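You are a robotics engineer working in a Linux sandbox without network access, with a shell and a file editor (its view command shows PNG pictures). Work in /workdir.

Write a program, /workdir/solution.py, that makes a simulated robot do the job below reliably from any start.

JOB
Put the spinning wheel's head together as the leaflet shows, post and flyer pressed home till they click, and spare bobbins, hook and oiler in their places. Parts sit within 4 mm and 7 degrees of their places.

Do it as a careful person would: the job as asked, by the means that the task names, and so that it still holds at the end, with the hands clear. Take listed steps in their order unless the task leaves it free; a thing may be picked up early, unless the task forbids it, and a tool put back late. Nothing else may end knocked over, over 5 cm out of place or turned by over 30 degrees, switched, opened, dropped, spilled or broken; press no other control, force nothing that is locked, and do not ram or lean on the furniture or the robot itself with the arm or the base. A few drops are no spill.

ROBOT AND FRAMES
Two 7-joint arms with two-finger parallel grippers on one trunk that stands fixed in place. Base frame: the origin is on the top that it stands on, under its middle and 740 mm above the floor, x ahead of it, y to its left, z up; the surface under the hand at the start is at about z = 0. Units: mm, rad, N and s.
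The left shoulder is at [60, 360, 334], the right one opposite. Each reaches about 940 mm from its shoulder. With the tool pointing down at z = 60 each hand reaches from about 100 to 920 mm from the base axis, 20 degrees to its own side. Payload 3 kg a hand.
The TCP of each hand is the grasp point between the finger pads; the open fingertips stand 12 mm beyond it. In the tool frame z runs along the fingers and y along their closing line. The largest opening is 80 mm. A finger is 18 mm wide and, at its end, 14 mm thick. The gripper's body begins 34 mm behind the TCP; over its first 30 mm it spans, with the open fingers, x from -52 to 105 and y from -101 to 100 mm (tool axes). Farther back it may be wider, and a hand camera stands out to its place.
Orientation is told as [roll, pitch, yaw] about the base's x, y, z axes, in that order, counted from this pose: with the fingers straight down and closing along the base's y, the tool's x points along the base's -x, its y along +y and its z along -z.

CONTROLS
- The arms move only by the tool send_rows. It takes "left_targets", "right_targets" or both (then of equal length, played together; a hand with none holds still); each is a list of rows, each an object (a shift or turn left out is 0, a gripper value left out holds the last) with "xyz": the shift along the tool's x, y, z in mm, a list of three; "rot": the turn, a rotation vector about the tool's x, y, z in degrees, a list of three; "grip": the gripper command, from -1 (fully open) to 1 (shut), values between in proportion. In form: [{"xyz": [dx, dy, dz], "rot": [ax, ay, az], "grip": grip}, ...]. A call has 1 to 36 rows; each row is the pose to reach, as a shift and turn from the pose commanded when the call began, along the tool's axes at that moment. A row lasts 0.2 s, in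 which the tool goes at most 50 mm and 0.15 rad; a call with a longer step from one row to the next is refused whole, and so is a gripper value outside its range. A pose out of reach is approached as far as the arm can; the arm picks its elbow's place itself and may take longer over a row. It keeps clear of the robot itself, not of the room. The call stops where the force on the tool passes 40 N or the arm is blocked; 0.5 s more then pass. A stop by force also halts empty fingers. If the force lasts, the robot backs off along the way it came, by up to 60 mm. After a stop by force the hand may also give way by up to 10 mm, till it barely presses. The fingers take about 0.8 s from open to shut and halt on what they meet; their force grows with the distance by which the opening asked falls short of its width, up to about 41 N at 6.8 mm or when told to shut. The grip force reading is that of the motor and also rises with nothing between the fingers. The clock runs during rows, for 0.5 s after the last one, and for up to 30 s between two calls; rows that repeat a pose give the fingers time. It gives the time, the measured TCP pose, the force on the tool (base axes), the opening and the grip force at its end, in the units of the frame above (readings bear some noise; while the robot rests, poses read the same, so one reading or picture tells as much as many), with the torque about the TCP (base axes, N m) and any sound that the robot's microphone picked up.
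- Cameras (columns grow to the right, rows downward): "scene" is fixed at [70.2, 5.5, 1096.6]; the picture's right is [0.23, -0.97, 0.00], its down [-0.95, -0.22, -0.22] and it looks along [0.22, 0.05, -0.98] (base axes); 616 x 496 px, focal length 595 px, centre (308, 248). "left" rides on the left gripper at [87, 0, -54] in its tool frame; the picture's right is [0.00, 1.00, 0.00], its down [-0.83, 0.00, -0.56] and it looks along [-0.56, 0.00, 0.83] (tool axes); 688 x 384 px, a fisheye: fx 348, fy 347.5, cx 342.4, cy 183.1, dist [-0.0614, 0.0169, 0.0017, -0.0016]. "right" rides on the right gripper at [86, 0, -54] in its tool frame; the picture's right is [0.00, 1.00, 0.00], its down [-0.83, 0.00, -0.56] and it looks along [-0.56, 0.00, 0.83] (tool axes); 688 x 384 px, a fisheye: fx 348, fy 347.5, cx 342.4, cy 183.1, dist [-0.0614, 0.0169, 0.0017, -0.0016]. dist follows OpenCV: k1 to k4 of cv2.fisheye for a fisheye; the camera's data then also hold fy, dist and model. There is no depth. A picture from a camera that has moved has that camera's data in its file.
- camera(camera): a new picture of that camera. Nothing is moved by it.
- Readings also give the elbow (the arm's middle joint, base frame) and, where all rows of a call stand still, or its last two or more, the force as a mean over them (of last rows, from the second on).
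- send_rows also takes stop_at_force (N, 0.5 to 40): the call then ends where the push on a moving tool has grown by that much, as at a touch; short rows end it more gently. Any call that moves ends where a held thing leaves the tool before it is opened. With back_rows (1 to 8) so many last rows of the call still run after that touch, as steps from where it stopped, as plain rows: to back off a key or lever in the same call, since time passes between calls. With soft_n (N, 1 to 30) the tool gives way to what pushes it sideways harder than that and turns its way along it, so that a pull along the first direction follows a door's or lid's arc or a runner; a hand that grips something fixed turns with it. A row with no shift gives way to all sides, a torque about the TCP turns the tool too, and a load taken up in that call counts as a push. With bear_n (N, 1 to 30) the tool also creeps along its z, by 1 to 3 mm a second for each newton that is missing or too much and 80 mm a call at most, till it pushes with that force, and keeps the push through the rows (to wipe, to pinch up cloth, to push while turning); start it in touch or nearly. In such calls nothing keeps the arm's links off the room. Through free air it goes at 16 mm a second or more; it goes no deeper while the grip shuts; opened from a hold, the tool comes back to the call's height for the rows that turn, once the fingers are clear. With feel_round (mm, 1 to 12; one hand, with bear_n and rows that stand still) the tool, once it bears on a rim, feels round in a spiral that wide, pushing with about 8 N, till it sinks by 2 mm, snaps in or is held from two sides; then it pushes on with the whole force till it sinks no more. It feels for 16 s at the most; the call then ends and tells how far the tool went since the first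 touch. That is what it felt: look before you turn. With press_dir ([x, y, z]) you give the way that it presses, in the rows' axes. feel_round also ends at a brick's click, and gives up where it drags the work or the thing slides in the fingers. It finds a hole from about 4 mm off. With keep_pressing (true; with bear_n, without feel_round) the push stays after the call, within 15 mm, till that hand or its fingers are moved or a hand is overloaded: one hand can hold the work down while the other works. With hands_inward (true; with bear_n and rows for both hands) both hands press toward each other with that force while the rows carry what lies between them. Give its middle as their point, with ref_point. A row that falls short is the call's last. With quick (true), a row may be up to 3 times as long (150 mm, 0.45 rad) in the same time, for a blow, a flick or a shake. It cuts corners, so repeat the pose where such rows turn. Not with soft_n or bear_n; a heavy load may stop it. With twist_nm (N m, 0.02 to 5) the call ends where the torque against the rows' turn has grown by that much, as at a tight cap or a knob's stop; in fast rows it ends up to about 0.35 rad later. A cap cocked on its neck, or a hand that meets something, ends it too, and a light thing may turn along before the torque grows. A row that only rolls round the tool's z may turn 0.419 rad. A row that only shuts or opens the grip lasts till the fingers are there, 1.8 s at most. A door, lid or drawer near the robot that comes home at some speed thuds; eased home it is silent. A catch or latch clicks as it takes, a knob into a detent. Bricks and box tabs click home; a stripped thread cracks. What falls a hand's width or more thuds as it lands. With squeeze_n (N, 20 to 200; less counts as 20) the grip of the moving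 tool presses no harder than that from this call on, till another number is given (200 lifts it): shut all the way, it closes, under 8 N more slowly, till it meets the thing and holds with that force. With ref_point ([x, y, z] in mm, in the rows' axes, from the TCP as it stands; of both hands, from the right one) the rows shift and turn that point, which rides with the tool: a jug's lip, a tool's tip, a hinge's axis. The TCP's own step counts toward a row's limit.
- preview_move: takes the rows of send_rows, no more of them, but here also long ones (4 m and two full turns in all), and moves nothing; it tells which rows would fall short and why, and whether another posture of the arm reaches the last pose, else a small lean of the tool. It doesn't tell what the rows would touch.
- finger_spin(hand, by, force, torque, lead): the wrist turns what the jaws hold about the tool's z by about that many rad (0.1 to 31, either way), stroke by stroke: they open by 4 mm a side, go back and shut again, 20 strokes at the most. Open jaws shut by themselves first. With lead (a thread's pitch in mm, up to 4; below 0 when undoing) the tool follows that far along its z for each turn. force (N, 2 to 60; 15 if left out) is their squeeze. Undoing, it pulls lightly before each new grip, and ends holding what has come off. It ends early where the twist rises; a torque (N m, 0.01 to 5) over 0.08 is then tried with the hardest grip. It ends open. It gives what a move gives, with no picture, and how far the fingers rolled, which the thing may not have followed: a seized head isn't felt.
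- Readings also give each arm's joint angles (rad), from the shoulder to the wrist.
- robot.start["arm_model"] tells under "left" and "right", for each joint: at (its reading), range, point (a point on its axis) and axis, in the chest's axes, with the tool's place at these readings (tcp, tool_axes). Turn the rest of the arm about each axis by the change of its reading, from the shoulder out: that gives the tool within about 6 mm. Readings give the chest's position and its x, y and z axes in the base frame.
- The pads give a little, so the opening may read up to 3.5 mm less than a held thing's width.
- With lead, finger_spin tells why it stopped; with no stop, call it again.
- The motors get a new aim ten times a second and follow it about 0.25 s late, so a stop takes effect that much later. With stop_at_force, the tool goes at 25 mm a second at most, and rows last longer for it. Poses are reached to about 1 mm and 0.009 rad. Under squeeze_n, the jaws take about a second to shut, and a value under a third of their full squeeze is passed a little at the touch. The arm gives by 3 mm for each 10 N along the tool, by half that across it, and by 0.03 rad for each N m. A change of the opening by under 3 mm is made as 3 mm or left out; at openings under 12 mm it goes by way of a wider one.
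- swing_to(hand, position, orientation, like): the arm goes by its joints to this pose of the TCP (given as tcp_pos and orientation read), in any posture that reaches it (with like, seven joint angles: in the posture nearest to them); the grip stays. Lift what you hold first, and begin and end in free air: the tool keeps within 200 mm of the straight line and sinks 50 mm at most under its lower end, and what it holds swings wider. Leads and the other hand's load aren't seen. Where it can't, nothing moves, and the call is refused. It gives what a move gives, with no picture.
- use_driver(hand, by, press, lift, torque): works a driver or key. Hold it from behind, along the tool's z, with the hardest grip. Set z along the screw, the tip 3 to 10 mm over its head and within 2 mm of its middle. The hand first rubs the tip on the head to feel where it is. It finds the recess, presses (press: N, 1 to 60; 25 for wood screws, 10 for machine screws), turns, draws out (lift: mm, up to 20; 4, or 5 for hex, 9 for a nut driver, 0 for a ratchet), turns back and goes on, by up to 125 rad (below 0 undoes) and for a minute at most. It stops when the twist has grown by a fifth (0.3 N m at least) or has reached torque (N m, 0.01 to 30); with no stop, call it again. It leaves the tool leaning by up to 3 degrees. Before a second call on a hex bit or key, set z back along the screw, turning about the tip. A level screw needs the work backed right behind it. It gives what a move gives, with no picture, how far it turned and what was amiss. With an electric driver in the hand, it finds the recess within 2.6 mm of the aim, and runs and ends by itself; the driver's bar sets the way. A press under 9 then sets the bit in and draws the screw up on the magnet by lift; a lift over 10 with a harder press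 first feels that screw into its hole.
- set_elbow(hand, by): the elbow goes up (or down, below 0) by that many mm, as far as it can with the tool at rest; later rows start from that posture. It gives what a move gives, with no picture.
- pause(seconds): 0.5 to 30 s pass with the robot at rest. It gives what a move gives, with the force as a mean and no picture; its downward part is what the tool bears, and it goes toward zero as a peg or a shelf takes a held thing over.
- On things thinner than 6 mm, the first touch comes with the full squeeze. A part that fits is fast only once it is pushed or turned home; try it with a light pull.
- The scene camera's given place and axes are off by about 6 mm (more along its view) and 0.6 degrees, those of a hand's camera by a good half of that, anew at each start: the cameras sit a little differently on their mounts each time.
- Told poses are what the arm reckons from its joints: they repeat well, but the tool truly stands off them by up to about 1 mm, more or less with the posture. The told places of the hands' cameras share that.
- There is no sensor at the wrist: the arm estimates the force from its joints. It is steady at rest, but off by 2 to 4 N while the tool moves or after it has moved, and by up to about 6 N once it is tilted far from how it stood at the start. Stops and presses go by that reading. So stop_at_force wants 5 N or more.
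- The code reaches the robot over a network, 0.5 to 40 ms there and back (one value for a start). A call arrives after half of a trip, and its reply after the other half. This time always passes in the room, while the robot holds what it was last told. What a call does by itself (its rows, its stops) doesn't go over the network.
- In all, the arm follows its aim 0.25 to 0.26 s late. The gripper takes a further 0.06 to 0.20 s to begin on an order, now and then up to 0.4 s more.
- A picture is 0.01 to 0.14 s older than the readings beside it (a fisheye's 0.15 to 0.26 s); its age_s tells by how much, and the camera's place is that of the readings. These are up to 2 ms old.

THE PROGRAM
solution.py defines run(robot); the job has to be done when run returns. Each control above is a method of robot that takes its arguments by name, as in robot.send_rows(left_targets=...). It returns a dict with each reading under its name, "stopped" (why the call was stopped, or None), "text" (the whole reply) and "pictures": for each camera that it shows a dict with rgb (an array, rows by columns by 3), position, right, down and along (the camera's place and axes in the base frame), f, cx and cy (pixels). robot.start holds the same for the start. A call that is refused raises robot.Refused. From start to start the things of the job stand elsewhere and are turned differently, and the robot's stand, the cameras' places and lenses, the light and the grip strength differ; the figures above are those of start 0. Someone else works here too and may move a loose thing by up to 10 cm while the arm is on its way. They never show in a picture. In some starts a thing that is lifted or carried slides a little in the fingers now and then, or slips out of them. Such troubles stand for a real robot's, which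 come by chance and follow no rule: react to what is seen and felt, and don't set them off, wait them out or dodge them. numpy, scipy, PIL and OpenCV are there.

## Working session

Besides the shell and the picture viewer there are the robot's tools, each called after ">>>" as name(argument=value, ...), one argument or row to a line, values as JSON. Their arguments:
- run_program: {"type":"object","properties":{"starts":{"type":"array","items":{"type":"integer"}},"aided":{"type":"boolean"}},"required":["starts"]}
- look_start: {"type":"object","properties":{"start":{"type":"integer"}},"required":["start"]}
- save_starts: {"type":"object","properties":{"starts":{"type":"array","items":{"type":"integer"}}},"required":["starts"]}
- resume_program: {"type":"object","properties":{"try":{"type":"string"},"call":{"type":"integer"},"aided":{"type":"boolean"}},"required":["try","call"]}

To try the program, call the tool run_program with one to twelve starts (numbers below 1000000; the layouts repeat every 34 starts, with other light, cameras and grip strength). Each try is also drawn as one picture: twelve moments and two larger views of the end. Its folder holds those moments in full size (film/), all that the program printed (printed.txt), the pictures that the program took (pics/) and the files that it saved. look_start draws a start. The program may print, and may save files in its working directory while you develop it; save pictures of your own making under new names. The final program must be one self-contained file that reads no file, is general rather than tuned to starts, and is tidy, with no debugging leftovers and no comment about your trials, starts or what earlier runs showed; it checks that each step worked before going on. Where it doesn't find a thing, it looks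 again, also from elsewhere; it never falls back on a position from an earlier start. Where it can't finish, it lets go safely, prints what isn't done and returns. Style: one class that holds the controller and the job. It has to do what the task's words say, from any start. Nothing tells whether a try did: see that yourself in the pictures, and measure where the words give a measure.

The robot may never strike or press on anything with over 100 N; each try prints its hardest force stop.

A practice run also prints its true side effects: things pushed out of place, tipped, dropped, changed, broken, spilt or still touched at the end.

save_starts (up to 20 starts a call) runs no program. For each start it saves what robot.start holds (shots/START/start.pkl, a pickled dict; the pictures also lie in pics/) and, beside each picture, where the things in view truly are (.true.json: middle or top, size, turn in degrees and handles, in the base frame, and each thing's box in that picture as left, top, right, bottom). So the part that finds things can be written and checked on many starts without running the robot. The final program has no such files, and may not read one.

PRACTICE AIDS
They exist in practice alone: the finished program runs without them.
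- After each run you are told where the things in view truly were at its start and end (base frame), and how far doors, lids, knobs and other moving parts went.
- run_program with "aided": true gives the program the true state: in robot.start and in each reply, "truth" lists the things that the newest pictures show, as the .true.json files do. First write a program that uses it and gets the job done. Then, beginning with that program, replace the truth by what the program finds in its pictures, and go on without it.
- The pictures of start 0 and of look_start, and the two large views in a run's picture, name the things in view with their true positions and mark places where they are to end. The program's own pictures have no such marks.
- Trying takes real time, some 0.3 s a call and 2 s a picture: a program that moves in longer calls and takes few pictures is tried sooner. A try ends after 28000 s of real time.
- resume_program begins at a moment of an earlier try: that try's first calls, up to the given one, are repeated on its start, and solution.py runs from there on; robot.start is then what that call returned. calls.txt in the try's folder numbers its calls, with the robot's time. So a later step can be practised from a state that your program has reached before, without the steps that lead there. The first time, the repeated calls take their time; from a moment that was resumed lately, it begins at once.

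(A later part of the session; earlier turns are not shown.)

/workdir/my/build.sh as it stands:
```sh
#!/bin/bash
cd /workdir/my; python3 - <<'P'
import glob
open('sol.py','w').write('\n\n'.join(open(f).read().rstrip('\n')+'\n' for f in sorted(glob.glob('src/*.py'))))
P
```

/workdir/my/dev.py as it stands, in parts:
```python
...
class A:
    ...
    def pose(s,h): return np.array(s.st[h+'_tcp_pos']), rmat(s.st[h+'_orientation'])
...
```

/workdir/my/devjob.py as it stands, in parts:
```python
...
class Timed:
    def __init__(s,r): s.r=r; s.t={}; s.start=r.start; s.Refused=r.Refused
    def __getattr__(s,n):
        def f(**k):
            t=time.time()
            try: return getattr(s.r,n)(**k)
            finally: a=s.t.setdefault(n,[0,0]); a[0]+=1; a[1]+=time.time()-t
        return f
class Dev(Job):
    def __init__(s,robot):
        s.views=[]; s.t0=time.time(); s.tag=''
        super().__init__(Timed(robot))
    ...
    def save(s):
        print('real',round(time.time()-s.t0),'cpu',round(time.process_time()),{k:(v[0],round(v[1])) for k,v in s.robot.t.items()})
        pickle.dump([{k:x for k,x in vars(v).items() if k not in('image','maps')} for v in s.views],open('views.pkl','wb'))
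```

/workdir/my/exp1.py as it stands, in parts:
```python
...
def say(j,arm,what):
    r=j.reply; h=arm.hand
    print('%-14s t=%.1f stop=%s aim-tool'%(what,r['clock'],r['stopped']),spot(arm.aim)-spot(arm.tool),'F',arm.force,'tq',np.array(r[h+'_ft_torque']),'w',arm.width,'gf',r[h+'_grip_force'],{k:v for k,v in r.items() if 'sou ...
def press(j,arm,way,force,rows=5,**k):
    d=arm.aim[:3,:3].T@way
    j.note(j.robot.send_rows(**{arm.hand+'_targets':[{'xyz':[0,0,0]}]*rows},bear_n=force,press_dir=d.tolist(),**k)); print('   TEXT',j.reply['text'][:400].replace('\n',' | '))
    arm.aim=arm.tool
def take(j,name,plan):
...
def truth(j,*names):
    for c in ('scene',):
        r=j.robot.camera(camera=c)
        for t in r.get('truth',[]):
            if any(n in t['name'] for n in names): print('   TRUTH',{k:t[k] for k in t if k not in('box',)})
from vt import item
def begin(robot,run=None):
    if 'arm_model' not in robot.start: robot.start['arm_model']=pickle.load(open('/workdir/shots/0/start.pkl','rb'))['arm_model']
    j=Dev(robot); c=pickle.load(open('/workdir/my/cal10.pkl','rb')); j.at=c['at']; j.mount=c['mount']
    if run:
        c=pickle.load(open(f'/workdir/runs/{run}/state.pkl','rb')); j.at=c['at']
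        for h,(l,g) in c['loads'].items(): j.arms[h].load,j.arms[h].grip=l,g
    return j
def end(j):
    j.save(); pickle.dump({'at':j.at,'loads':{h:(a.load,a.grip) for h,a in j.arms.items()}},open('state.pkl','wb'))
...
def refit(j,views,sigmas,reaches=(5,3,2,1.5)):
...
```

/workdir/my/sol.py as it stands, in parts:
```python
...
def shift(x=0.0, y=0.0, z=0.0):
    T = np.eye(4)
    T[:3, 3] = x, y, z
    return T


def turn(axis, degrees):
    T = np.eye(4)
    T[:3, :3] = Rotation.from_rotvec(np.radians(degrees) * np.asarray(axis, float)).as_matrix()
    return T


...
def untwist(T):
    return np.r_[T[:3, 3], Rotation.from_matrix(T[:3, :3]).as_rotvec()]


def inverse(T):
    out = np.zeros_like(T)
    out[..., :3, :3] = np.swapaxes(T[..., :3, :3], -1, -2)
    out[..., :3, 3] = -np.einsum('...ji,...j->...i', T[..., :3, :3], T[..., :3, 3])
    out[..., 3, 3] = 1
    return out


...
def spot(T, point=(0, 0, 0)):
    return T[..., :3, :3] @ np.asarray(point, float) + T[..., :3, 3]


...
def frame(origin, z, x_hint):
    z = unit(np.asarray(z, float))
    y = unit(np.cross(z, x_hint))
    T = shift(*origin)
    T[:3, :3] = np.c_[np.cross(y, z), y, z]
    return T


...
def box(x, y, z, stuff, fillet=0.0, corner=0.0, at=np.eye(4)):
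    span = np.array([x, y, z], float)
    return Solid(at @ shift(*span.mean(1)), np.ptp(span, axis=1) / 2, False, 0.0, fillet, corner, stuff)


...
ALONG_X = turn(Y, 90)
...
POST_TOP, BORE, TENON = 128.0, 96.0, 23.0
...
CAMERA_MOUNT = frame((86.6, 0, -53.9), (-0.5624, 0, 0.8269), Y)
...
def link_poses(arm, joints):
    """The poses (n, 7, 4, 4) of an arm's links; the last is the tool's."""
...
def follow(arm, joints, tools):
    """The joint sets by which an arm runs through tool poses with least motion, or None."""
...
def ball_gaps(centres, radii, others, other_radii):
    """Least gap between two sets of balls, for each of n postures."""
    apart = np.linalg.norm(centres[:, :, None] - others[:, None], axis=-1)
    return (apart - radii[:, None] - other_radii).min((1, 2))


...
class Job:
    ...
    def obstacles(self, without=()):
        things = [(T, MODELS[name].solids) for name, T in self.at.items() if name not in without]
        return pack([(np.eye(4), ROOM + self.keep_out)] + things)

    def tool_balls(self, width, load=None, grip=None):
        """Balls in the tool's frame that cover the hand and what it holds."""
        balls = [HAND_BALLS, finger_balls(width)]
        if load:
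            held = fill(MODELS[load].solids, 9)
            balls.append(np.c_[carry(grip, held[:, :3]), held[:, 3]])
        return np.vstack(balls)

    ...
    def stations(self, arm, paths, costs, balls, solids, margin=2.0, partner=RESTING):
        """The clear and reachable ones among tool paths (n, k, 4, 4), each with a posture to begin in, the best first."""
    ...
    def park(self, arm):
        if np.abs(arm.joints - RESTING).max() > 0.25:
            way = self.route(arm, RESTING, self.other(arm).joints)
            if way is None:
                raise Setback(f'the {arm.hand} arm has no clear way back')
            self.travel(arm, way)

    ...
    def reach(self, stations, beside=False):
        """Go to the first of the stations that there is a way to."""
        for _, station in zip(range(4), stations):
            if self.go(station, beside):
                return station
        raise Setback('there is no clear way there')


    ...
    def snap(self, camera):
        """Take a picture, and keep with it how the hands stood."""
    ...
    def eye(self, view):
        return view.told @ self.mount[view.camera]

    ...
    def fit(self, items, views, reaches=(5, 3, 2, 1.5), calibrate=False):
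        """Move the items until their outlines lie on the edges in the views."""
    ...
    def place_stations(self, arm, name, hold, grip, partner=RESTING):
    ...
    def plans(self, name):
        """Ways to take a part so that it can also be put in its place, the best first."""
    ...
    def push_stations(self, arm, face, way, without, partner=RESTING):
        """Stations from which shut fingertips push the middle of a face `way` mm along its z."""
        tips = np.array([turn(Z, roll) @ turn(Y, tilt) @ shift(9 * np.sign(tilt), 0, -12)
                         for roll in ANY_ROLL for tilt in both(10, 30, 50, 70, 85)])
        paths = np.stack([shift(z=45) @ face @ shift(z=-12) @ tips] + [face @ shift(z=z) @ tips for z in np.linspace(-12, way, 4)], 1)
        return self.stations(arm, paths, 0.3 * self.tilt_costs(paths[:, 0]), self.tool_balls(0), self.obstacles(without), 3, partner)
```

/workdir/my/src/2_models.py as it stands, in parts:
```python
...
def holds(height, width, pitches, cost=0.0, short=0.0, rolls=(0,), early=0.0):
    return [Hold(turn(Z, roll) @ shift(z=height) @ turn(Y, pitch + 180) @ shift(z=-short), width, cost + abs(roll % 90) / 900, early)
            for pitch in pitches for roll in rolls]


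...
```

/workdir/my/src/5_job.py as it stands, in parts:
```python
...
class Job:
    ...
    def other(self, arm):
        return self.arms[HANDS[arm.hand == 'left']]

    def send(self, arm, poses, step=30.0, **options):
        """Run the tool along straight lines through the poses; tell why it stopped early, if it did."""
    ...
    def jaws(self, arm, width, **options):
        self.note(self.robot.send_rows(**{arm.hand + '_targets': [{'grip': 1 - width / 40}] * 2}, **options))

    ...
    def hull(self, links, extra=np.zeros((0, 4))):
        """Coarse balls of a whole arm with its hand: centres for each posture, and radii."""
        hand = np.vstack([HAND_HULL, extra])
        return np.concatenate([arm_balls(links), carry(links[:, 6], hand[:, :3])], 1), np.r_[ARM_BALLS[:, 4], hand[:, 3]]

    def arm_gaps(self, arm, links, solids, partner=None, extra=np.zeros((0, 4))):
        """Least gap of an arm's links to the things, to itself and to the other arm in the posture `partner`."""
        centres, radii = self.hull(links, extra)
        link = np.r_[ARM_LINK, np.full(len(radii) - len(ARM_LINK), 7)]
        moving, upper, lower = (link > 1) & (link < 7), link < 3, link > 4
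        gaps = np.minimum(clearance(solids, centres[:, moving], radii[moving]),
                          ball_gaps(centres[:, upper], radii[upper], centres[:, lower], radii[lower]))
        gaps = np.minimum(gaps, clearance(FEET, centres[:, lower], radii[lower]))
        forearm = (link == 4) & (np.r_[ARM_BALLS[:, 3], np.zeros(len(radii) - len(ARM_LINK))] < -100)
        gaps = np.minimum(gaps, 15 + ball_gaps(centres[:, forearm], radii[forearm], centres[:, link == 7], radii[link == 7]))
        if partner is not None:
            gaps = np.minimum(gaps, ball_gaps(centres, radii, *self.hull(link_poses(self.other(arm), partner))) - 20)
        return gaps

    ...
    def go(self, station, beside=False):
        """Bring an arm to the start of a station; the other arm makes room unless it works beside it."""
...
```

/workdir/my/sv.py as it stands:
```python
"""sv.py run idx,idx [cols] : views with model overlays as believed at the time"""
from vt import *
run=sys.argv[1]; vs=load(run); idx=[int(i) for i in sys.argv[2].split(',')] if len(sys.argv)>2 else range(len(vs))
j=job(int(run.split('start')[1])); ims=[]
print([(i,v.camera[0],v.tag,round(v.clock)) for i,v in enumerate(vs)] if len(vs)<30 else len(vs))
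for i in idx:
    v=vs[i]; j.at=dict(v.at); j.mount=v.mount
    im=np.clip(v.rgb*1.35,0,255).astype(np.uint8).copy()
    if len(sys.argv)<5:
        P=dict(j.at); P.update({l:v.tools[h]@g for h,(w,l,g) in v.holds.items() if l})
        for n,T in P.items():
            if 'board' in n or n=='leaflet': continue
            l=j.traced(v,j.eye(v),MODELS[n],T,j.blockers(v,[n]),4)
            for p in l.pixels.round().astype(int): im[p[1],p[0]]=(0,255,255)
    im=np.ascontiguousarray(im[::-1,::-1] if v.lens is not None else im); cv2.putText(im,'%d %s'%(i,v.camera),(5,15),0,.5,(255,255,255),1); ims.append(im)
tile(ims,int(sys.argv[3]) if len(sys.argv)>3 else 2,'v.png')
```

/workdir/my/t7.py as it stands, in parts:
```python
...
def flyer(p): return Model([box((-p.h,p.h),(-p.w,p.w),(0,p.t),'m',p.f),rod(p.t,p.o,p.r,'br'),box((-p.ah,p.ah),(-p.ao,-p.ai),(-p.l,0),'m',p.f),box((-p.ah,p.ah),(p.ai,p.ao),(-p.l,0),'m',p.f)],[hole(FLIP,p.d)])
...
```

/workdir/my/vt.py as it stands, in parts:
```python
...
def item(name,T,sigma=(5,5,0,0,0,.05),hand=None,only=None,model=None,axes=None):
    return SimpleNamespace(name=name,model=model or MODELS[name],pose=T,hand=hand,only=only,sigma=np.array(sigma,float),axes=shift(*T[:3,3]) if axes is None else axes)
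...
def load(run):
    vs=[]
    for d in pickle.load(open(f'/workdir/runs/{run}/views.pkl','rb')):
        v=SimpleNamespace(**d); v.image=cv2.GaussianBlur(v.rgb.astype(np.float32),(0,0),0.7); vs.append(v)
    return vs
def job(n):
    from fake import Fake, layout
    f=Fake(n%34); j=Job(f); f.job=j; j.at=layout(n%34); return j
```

View /workdir/my/v.png

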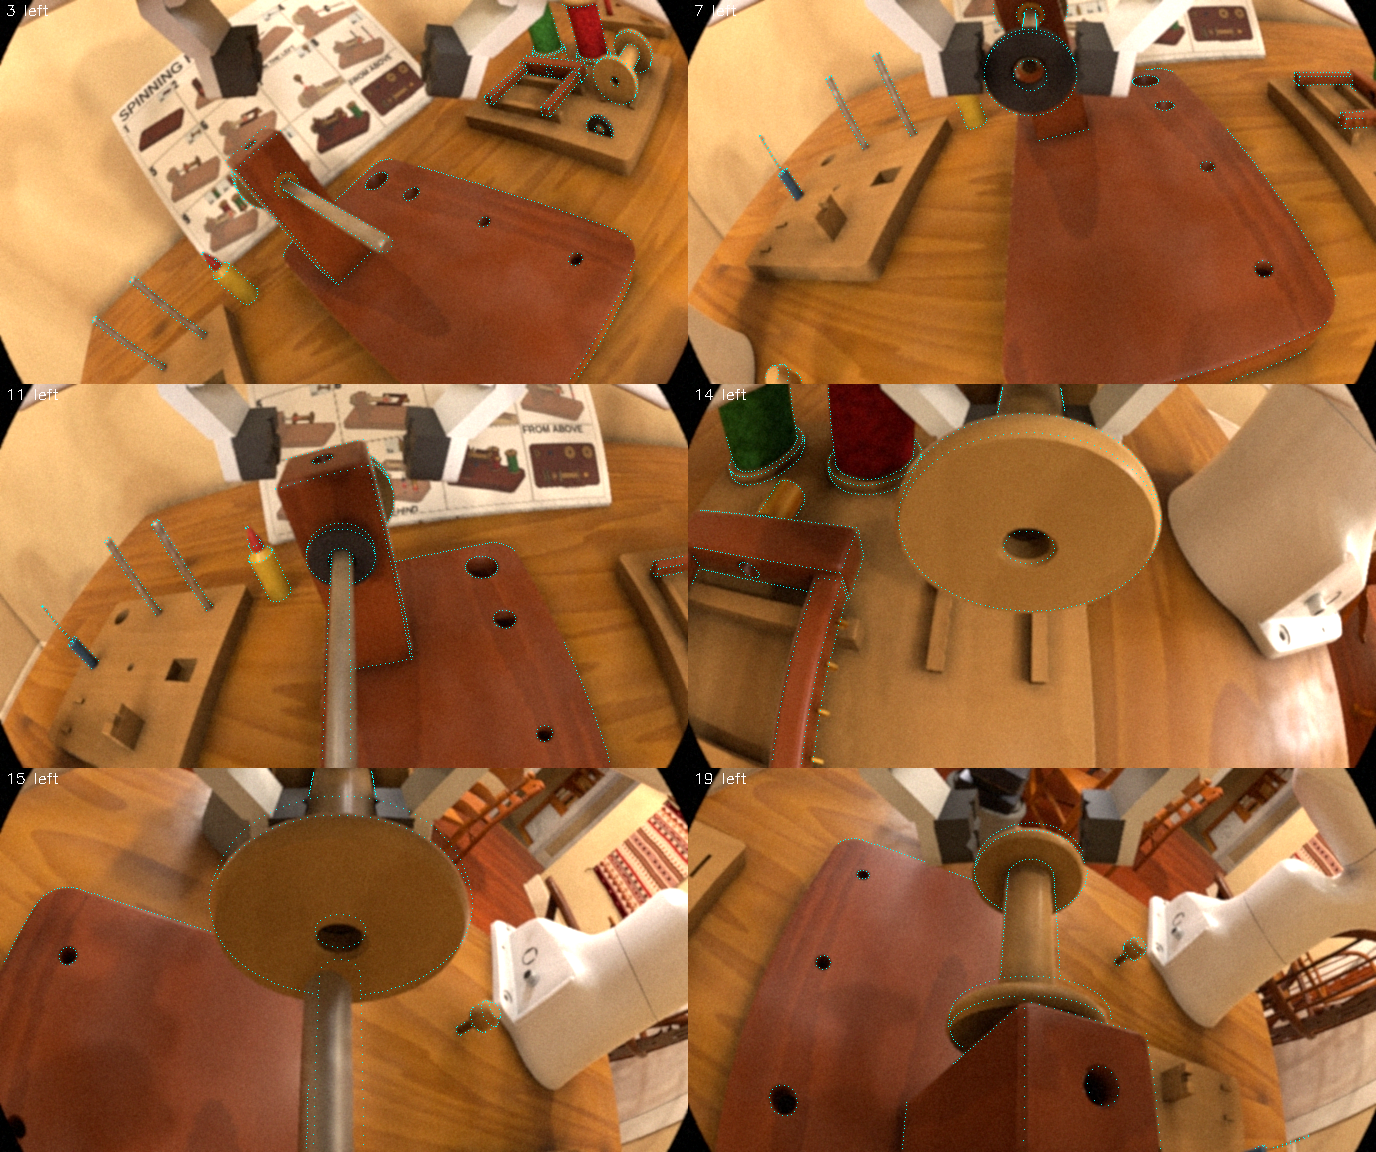

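```bash
cd /workdir/my; cat > t18.py <<'E'
from vt import *
def inhand(run,k,reaches=(12,8,5,3,2,1.5)):
    v=load(run)[k]; j=job(0); j.at=dict(v.at); j.mount=v.mount
    w,l,g=v.holds[v.camera]
    it=item(l,g,(4,.3,4,.005,.1,.005),hand=v.camera,axes=np.eye(4)); j.fit([it],[v],reaches)
    print(run,k,l,w,untwist(it.pose@inverse(g))*(1,1,1,57.3,57.3,57.3),'%.2f'%it.support,it.spread[[0,2,4]]*(1,1,57.3))
for k in (5,6,7,8,9,10): inhand('016_start0',k,(5,3,2,1.5))
for k in (13,14,15,16,17,18): inhand('016_start0',k)
for k in (3,4,5,6): inhand('014_start0',k,(5,3,2,1.5))
for k in (1,2,3,4,5): inhand('011_start0',k,(5,3,2,1.5))
E
python3 t18.py
python3 - <<'E'
p='src/5_job.py'; s=open(p).read()
s=s.replace("""            gaps = np.minimum(gaps, ball_gaps(centres, radii, *self.hull(link_poses(self.other(arm), partner))) - 20)""",
"""            for others in self.hull(link_poses(self.other(arm), partner))[0]:
                gaps = np.minimum(gaps, ball_gaps(centres, radii, others[None], radii[:len(others)]) - 20)""")
s=s.replace("other arm in the posture `partner`","other arm in the postures `partner`")
open(p,'w').write(s)
E
./build.sh; tail -1 ../runs/016_start0/calls.txt
cat > ../solution.py <<'E'
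import sys; sys.path.insert(0,'/workdir/my')
from exp1 import *
def run(robot):
    j=begin(robot,'016_start0')
    try:
        home=j.at['post']@shift(-18,0,BORE)@ALONG_X; name='flyer'
        B=j.arms['left']; A=j.arms['right']
        plan=[p for p in j.plans(name) if p[2].arm is B][0]
        arm,hold=take(j,name,plan)
        j.at['spindle']=home@shift(z=-26)
        for st in j.place_stations(B,name,hold,B.grip):
            way=follow(B,st.joints,st.path)
            back=next(j.push_stations(A,home@shift(z=-24-27),27,['spindle'],way[[0,4,6]]),None)
            if back: break
        print('back',back.cost,back.path[0][:3,2],back.path[0][:3,0])
        j.jaws(A,0); assert j.go(st); assert j.go(back,True)
        j.send(A,back.path[1:2]); j.send(A,back.path[2:],step=5,stop_at_force=6); say(j,A,'pushed'); j.snap(A.hand); truth(j,'whorl','head base','empty','washer')
        j.at['spindle']=home
        goal=st.path[4]@B.grip; entry=20
        def to(z): return goal@shift(z=z)@inverse(B.grip)
        def show(): print('      at',spot(inverse(goal)@B.tool@B.grip),(inverse(goal)@B.tool@B.grip)[:2,2]*57.3,'A',A.force,(spot(A.tool)-spot(back.path[-1]))@home[:3,:3])
        v=j.snap(B.hand); refit(j,[v],{name:(4,.3,4,.005,.1,.005)},(12,8,5,3,2,1.5))
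        j.send(B,[to(entry+8)]); say(j,B,'8'); show(); B.aim=B.tool
        j.send(B,[to(entry+3)]); say(j,B,'3'); show(); j.snap(B.hand)
        j.send(B,[to(-2)],step=2,stop_at_force=6); say(j,B,'in'); show(); j.snap(B.hand); truth(j,'whorl','head base','empty','washer','flyer')
        for f in (10,18,26):
            press(j,B,-home[:3,2],f,rows=8); say(j,B,'press %d'%f); show(); truth(j,'whorl','head base','empty','washer','flyer')
            if j.reply.get('heard'): break
        j.snap(B.hand); j.snap(A.hand)
        j.jaws(B,hold.width+10); say(j,B,'open'); j.at[name]=B.tool@B.grip; B.load=None
        j.send(B,[B.aim@shift(z=-50)]); j.snap(B.hand)
        j.send(A,[shift(*-10*home[:3,2])@A.aim,shift(z=45)@shift(*-10*home[:3,2])@A.aim]);truth(j,'whorl','head base','empty','washer','flyer')
    finally: end(j)
E
sed -i "s/print('   TRUTH',{k:t\[k\] for k in t if k not in('box',)})/print('   TRUTH',t['name'],t['centre'],t['yaw'],t['tilt'],t['foot_top_z'])/; s/; print('   TEXT',j.reply\['text'\]\[:400\].replace('\\\\n',' | '))/; print('   TEXT',[l for l in j.reply['text'].split('\\\\n') if not l.startswith(('left','right','chest','clock'))])/" exp1.py; grep -n "TEXT\|TRUTH" exp1.py
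```

```text
016_start0 5 washer 26.9 [-0.  0.  0.  0.  0.  0.] 0.00 [4.   4.   5.73]
016_start0 6 washer 26.9 [-1.21  0.12 -0.12 -0.02  2.02 -0.01] 0.68 [0.71 0.26 1.69]
016_start0 7 washer 26.9 [-0.95  0.18 -0.62 -0.03  1.24 -0.02] 0.68 [0.7  0.26 1.83]
016_start0 8 washer 26.9 [-0.46  0.05  0.06 -0.01  1.07 -0.01] 0.67 [0.69 0.27 1.7 ]
016_start0 9 washer 26.9 [-0.22 -0.   -0.04 -0.    0.66 -0.  ] 0.65 [0.75 0.27 1.9 ]
016_start0 10 washer 26.9 [-0.03  0.03  0.09 -0.01 -0.13 -0.  ] 0.52 [1.07 0.4  2.73]
016_start0 13 empty bobbin 18.9 [ 0.83  0.43 -0.36  0.    0.25 -0.22] 0.56 [0.1  0.22 0.23]
016_start0 14 empty bobbin 18.9 [ 0.82  0.37 -0.41  0.    0.22 -0.28] 0.54 [0.12 0.24 0.25]
016_start0 15 empty bobbin 18.5 [ 1.46  0.27  1.56 -0.01  2.31  0.03] 0.46 [0.13 0.28 0.26]
016_start0 16 empty bobbin 18.5 [ 1.43  0.06  1.41 -0.    1.47  0.02] 0.45 [0.16 0.35 0.31]
016_start0 17 empty bobbin 18.5 [ 1.66  0.11  0.93 -0.    1.14  0.04] 0.46 [0.16 0.33 0.29]
016_start0 18 empty bobbin 18.5 [ 0.16  0.05  1.38 -0.    1.15 -0.03] 0.43 [0.66 0.72 0.98]
014_start0 3 spindle 7.0 [ 1.19  0.24 -4.41  0.02  2.53  0.17] 0.60 [0.23 0.38 0.24]
014_start0 4 spindle 7.0 [ 0.08 -0.09 -1.55 -0.    1.04  0.13] 0.48 [0.3  0.57 0.32]
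014_start0 5 spindle 7.0 [ 1.79  0.11 -4.18  0.01  2.08  0.16] 0.67 [0.22 0.37 0.21]
014_start0 6 spindle 7.0 [ 0.65  0.07 -3.99  0.01  2.33  0.21] 0.65 [3.3  0.78 0.72]
011_start0 1 post 39.9 [ 0.75  0.06  0.06  0.   -0.36  0.02] 0.18 [1.29 1.98 5.  ]
011_start0 2 post 39.9 [ 0.11 -0.04  0.18 -0.   -0.21 -0.01] 0.12 [1.49 1.87 5.01]
011_start0 3 post 39.9 [-0.23  0.02  1.27  0.   -0.78  0.01] 0.23 [1.36 2.01 5.06]
011_start0 4 post 39.9 [ 0.24  0.03  1.    0.   -0.71  0.01] 0.23 [1.3  2.04 5.04]
011_start0 5 post 39.9 [ 1.01 -0.    0.47 -0.   -0.5  -0.  ] 0.24 [1.21 2.07 4.97]
134 182.0 s camera
7:    j.note(j.robot.send_rows(**{arm.hand+'_targets':[{'xyz':[0,0,0]}]*rows},bear_n=force,press_dir=d.tolist(),**k)); print('   TEXT',[l for l in j.reply['text'].split('\n') if not l.startswith(('left','right','chest','clock'))])
29:            if any(n in t['name'] for n in names): print('   TRUTH',t['name'],t['centre'],t['yaw'],t['tilt'],t['foot_top_z'])
```

>>> resume_program(
  try="016_start0",
  call=134,
  aided=true,
)

```text
start 0: the program ran to its end; ended at 224 s after 38 calls; force stops 0; side effects: none; picture: runs/017_start0/film.png
truly, at the start (base frame, mm): spinning head base middle [284.0, 15.0, 15.0], turned -171.0 degrees; whorl spindle middle [248.0, 305.0, 47.0], turned -10.0 degrees; leather washer middle [244.0, -182.0, 25.0], turned -177.0 degrees; empty bobbin middle [250.0, -279.0, 46.0], turned -177.0 degrees; tension knob middle [107.0, 211.0, 20.0], turned 160.0 degrees; blue threading hook middle [315.0, 383.0, 61.0], turned -88.0 degrees; yellow oiler middle [429.0, 174.0, 40.0], turned -45.0 degrees; steel bobbin pin middle [396.0, 236.0, 65.0], turned -88.0 degrees; red wool bobbin middle [320.0, -333.0, 63.0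], turned -87.0 degrees; steel bobbin pin middle [393.0, 311.0, 65.0], turned -88.0 degrees; green wool bobbin middle [395.0, -330.0, 63.0], turned -87.0 degrees; bearing post middle [304.0, 533.0, 18.0], turned 176.0 degrees; wooden flyer middle [340.0, -225.0, 38.0], turned 90.0 degrees; spinning head leaflet middle [618.0, 8.0, 133.0], turned -89.0 degrees; bobbin board middle [315.0, -263.0, 18.0], turned -87.0 degrees; spindle parts board middle [316.0, 308.0, 25.0], turned -88.0 degrees
truly, at the end (base frame, mm): spinning head base middle [292.0, 1.0, 15.0], turned -166.0 degrees; whorl spindle middle [299.0, 44.0, 124.0], turned -75.0 degrees; empty bobbin middle [274.0, 38.0, 123.0], turned -51.0 degrees; tension knob middle [107.0, 211.0, 20.0], turned 160.0 degrees; blue threading hook middle [315.0, 383.0, 61.0], turned -88.0 degrees; yellow oiler middle [429.0, 174.0, 40.0], turned -45.0 degrees; steel bobbin pin middle [396.0, 236.0, 65.0], turned -88.0 degrees; red wool bobbin middle [320.0, -333.0, 63.0], turned -87.0 degrees; steel bobbin pin middle [393.0, 311.0, 65.0], turned -88.0 degrees; green wool bobbin middle [395.0, -330.0, 63.0], turned -87.0 degrees; bearing post middle [341.0, 55.0, 82.0], turned 14.0 degrees; wooden flyer middle [251.0, 32.0, 123.0], turned -75.0 degrees; spinning head leaflet middle [618.0, 8.0, 133.0], turned -89.0 degrees; spindle parts board middle [316.0, 308.0, 25.0], turned -88.0 degrees; bobbin board middle [315.0, -263.0, 18.0], turned -87.0 degrees
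       t=213.2 stop=None aim-tool [-0.007 -0.177 -0.046] F [-2.  -0.1  0.2] tq [-0.12 -0.07 -0.04] w 14.7 gf 40.7 {}
      at [ 0.007  0.16  22.971] [0.076 0.065] A [2.6 0.2 0.6] [-0.087  0.621 -0.309]
in             t=216.1 stop=stopped in row 12 (left hand): the force on the tool changed by as much as was asked; the commanded pose now lies on the row's line, as far along as the tool got aim-tool [0. 0. 0.] F [-1.3  0.   1.2] tq [-0.08  0.07 -0.04] w 14.7 gf 40.5 {}
      at [-0.156  0.811  5.038] [-0.153  0.065] A [1.1 0.6 0.5] [-0.187  0.699 -0.803]
   TRUTH spinning head base [285.0, 13.0, 15.0] -171.0 0 [0.0, 30.0]
   TRUTH whorl spindle [296.0, 55.0, 125.0] -81.0 90 [93.0, 156.0]
   TRUTH leather washer [313.0, 58.0, 124.0] 99.0 90 [106.0, 142.0]
   TRUTH empty bobbin [268.0, 51.0, 124.0] 99.0 90 [90.0, 158.0]
   TRUTH wooden flyer [245.0, 48.0, 123.0] -180.0 87 [111.0, 136.0]
   TEXT []
press 10       t=218.2 stop=None aim-tool [0. 0. 0.] F [-6.64 -1.02  1.02] tq [-0.01 -0.15  0.06] w 14.7 gf 41.1 {}
      at [-0.326  0.253  1.079] [-0.034  0.149] A [5.27 0.99 0.84] [-0.99   1.323 -4.146]
   TRUTH spinning head base [285.0, 13.0, 15.0] -171.0 0 [0.0, 30.0]
   TRUTH whorl spindle [299.0, 55.0, 125.0] -81.0 90 [93.0, 156.0]
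   TRUTH leather washer [316.0, 58.0, 124.0] 99.0 90 [106.0, 142.0]
   TRUTH empty bobbin [272.0, 51.0, 124.0] 99.0 90 [90.0, 158.0]
   TRUTH wooden flyer [249.0, 48.0, 123.0] 179.0 87 [111.0, 136.0]
   TEXT ['heard: snap']
press 18       t=220.4 stop=None aim-tool [0. 0. 0.] F [-13.75  -2.72   1.62] tq [-0.01 -0.01  0.  ] w 14.7 gf 40.7 {'heard': 'snap'}
      at [-0.495  0.537 -1.804] [0.086 0.29 ] A [9.49 1.23 1.29] [-1.491  1.669 -5.711]
   TRUTH spinning head base [286.0, 13.0, 15.0] -171.0 0 [0.0, 30.0]
   TRUTH whorl spindle [301.0, 56.0, 125.0] -81.0 90 [93.0, 156.0]
   TRUTH leather washer [319.0, 59.0, 124.0] 99.0 90 [106.0, 143.0]
   TRUTH empty bobbin [274.0, 52.0, 124.0] 100.0 90 [90.0, 158.0]
   TRUTH wooden flyer [252.0, 48.0, 124.0] 174.0 87 [112.0, 136.0]
open           t=221.6 stop=None aim-tool [-2.1 -0.1  0.1] F [-9.83 -0.78  0.65] tq [-0.16  0.03 -0.09] w 25.9 gf 0.0 {}
   TRUTH spinning head base [292.0, 1.0, 15.0] -166.0 0 [0.0, 30.0]
   TRUTH whorl spindle [299.0, 44.0, 124.0] -75.0 91 [85.0, 163.0]
   TRUTH empty bobbin [274.0, 38.0, 123.0] -51.0 91 [95.0, 151.0]
   TRUTH wooden flyer [251.0, 32.0, 123.0] -75.0 91 [82.0, 164.0]
real 112 cpu 2 {'send_rows': (16, 57), 'swing_to': (7, 29), 'camera': (15, 24)}
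```

```bash
cd /workdir; head -22 runs/017_start0/printed.txt | cut -c1-220
```

```text
== take flyer left 2.6 hold [ 3.879 -0.684 32.305] [-0.97   0.171  0.174] [ 0.171 -0.03   0.985] 16
near           t=186.2 stop=None aim-tool [-1.176 -0.819  0.127] F [ 0.   1.4 -0.5] tq [-0.12  0.1   0.09] w 30.4 gf 0.1 {}
at             t=187.5 stop=None aim-tool [ 0.387  0.557 -0.121] F [ 1.3 -0.6  1.8] tq [0.19 0.21 0.12] w 30.4 gf 0.1 {}
shut           t=188.6 stop=None aim-tool [ 0.387  0.557 -0.121] F [ 1.27 -0.82  1.77] tq [0.19 0.24 0.12] w 14.7 gf 41.4 {}
lifted         t=189.8 stop=None aim-tool [0.587 0.457 0.479] F [ 1.  -0.8 -1.1] tq [ 0.04  0.13 -0.03] w 14.7 gf 41.1 {}
back 0.5289473459402159 [-0.666  0.097 -0.739] [-0.731 -0.284  0.621]
pushed         t=211.2 stop=None aim-tool [-0.401  0.666 -0.086] F [2.4 0.2 0.6] tq [0.23 0.04 0.04] w 0.0 gf 31.9 {}
   TRUTH spinning head base [285.0, 13.0, 15.0] -171.0 0 [0.0, 30.0]
   TRUTH whorl spindle [296.0, 55.0, 125.0] -81.0 90 [93.0, 157.0]
   TRUTH leather washer [306.0, 57.0, 124.0] 99.0 90 [106.0, 142.0]
   TRUTH empty bobbin [262.0, 49.0, 124.0] 99.0 90 [90.0, 158.0]
   fit flyer [ 1.325 -0.036 -2.159 -0.645 -3.501 -0.003] sup 0.60 n 228 [0.475 0.102 0.4   0.268 1.285 0.247]
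8              t=212.3 stop=None aim-tool [ 0.052  0.354 -0.346] F [-1.2 -0.2  0. ] tq [-0.09 -0.01 -0.13] w 14.7 gf 40.8 {}
      at [ 0.31  -0.359 28.11 ] [0.055 0.003] A [2.4 0.3 0.6] [-0.087  0.72  -0.293]
3              t=213.2 stop=None aim-tool [-0.007 -0.177 -0.046] F [-2.  -0.1  0.2] tq [-0.12 -0.07 -0.04] w 14.7 gf 40.7 {}
      at [ 0.007  0.16  22.971] [0.076 0.065] A [2.6 0.2 0.6] [-0.087  0.621 -0.309]
in             t=216.1 stop=stopped in row 12 (left hand): the force on the tool changed by as much as was asked; the commanded pose now lies on the row's line, as far along as the tool got aim-tool [0. 0. 0.] F [-1.3  0
      at [-0.156  0.811  5.038] [-0.153  0.065] A [1.1 0.6 0.5] [-0.187  0.699 -0.803]
   TRUTH spinning head base [285.0, 13.0, 15.0] -171.0 0 [0.0, 30.0]
   TRUTH whorl spindle [296.0, 55.0, 125.0] -81.0 90 [93.0, 156.0]
   TRUTH leather washer [313.0, 58.0, 124.0] 99.0 90 [106.0, 142.0]
   TRUTH empty bobbin [268.0, 51.0, 124.0] 99.0 90 [90.0, 158.0]
```

```bash
cd /workdir/my; python3 sv.py 017_start0 2,4,7,8,9,10 2 | cut -c1-600; tail -16 ../runs/017_start0/calls.txt | tr '\n' ';'; ls ../runs/017_start0/film
```

```text
[(0, 'l', 'flyer', 185), (1, 'l', 'flyer', 189), (2, 'l', 'flyer', 190), (3, 'r', 'flyer', 211), (4, 'l', 'flyer', 211), (5, 'l', 'flyer', 213), (6, 'l', 'flyer', 216), (7, 'l', 'flyer', 220), (8, 'r', 'flyer', 220), (9, 'l', 'flyer', 223)]
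157 213.2 s send_rows;158 213.2 s camera;159 216.1 s send_rows;160 216.1 s camera;161 216.1 s camera;162 218.2 s send_rows;163 218.2 s camera;164 220.4 s send_rows;165 220.4 s camera;166 220.4 s camera;167 220.4 s camera;168 221.6 s send_rows;169 222.7 s send_rows;170 222.7 s camera;171 224.0 s send_rows;172 224.0 s camera;00_93s.png
01_107s.png
02_116s.png
03_133s.png
04_153s.png
05_171s.png
06_180s.png
07_200s.png
08_211s.png
09_218s.png
10_220s.png
11_224s.pngTraceback (most recent call last):
  File "/workdir/my/sv.py", line 7, in <module>
    v=vs[i]; j.at=dict(v.at); j.mount=v.mount
      ~~^^^
IndexError: list index out of range
```

View /workdir/my/v.png

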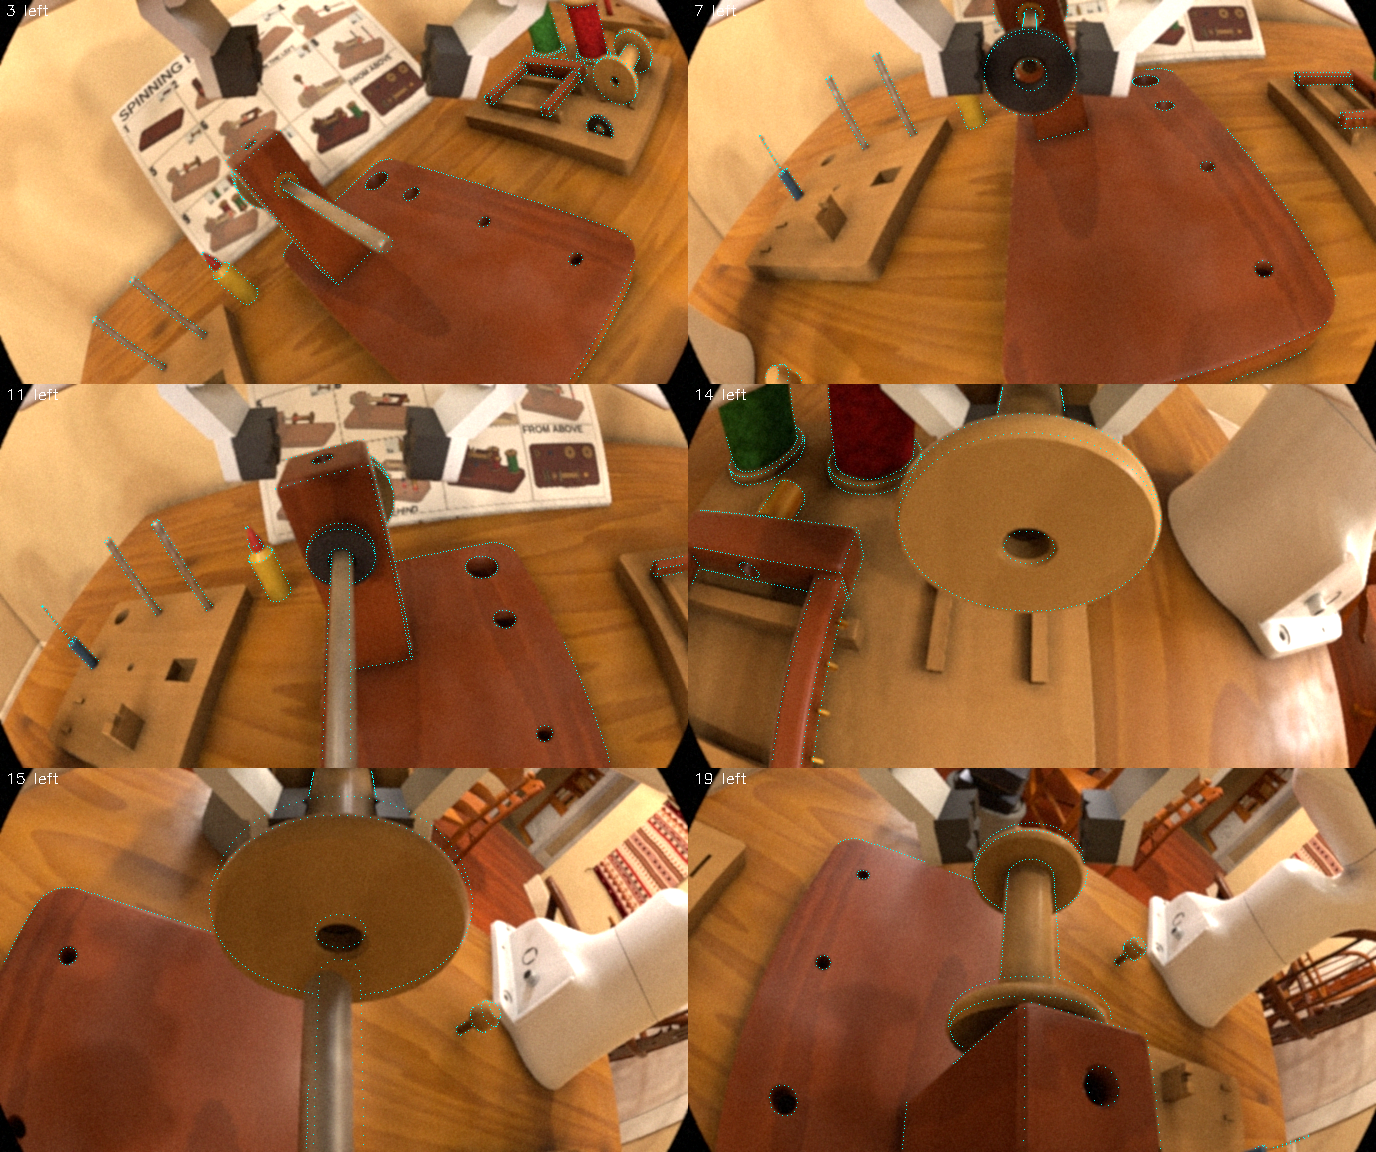

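```bash
cd /workdir/my; sed -i 's/^for i in idx:/for i in [i for i in idx if i<len(vs)]:/' sv.py; python3 sv.py 017_start0 2,4,8,9 2 >/dev/null
```

```text
(no output)
```

View /workdir/my/v.png

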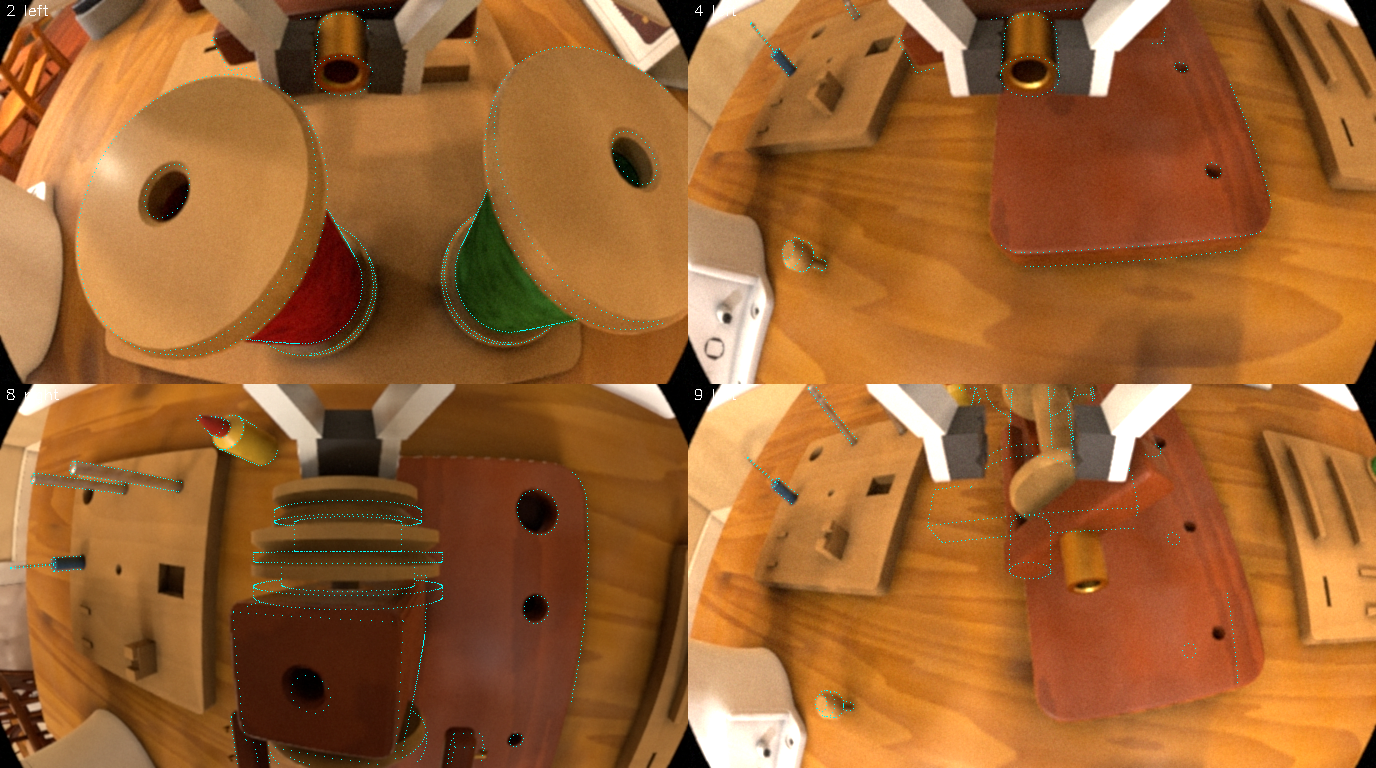

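```bash
cd /workdir/my
cat > ../solution.py <<'E'
import sys; sys.path.insert(0,'/workdir/my')
from exp1 import *
def run(robot):
    j=Dev(robot); T={}
    j.keep_out=[box((0,800),(-2000,2000),(0,170),'unknown'),box((470,800),(-2000,2000),(0,280),'unknown')]
    def snap(c):
        j.snap(c)
    try:
        for hand,y,roll in (('left',450,180),('left',100,0),('left',780,180),('right',-100,0),('right',-450,180)):
            arm=j.arms[hand]
            opts=[(dx,h,r) for dx in (0,40,80) for h in (470,520) for r in (0,20,-20)]
            tools=np.array([frame((330+dx,y,h),-Z,Y)@turn(Z,roll+r)@inverse(CAMERA_MOUNT) for dx,h,r in opts])
            st=j.reach(j.stations(arm,tools[:,None],[dx/40+(h-470)/50+abs(r)/10 for dx,h,r in opts],j.tool_balls(80),j.obstacles(),20))
            j.snap(hand); print(hand,opts[st.index],j.reply['clock'])
            if y==780: j.park(arm)
        j.park(arm); j.snap('scene')
    finally: j.save(); pickle.dump(j.robot.truths,open('truth.pkl','wb'))
E
python3 - <<'E'
s=open('devjob.py').read()
s=s.replace("def __init__(s,r): s.r=r;","def __init__(s,r): s.truths=[]; s.r=r;")
s=s.replace("            try: return getattr(s.r,n)(**k)\n","""            try:
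                r=getattr(s.r,n)(**k)
                if n=='camera' and 'truth' in r: s.truths.append(r['truth'])
                return r
""")
open('devjob.py','w').write(s)
E
```

```text
(no output)
```

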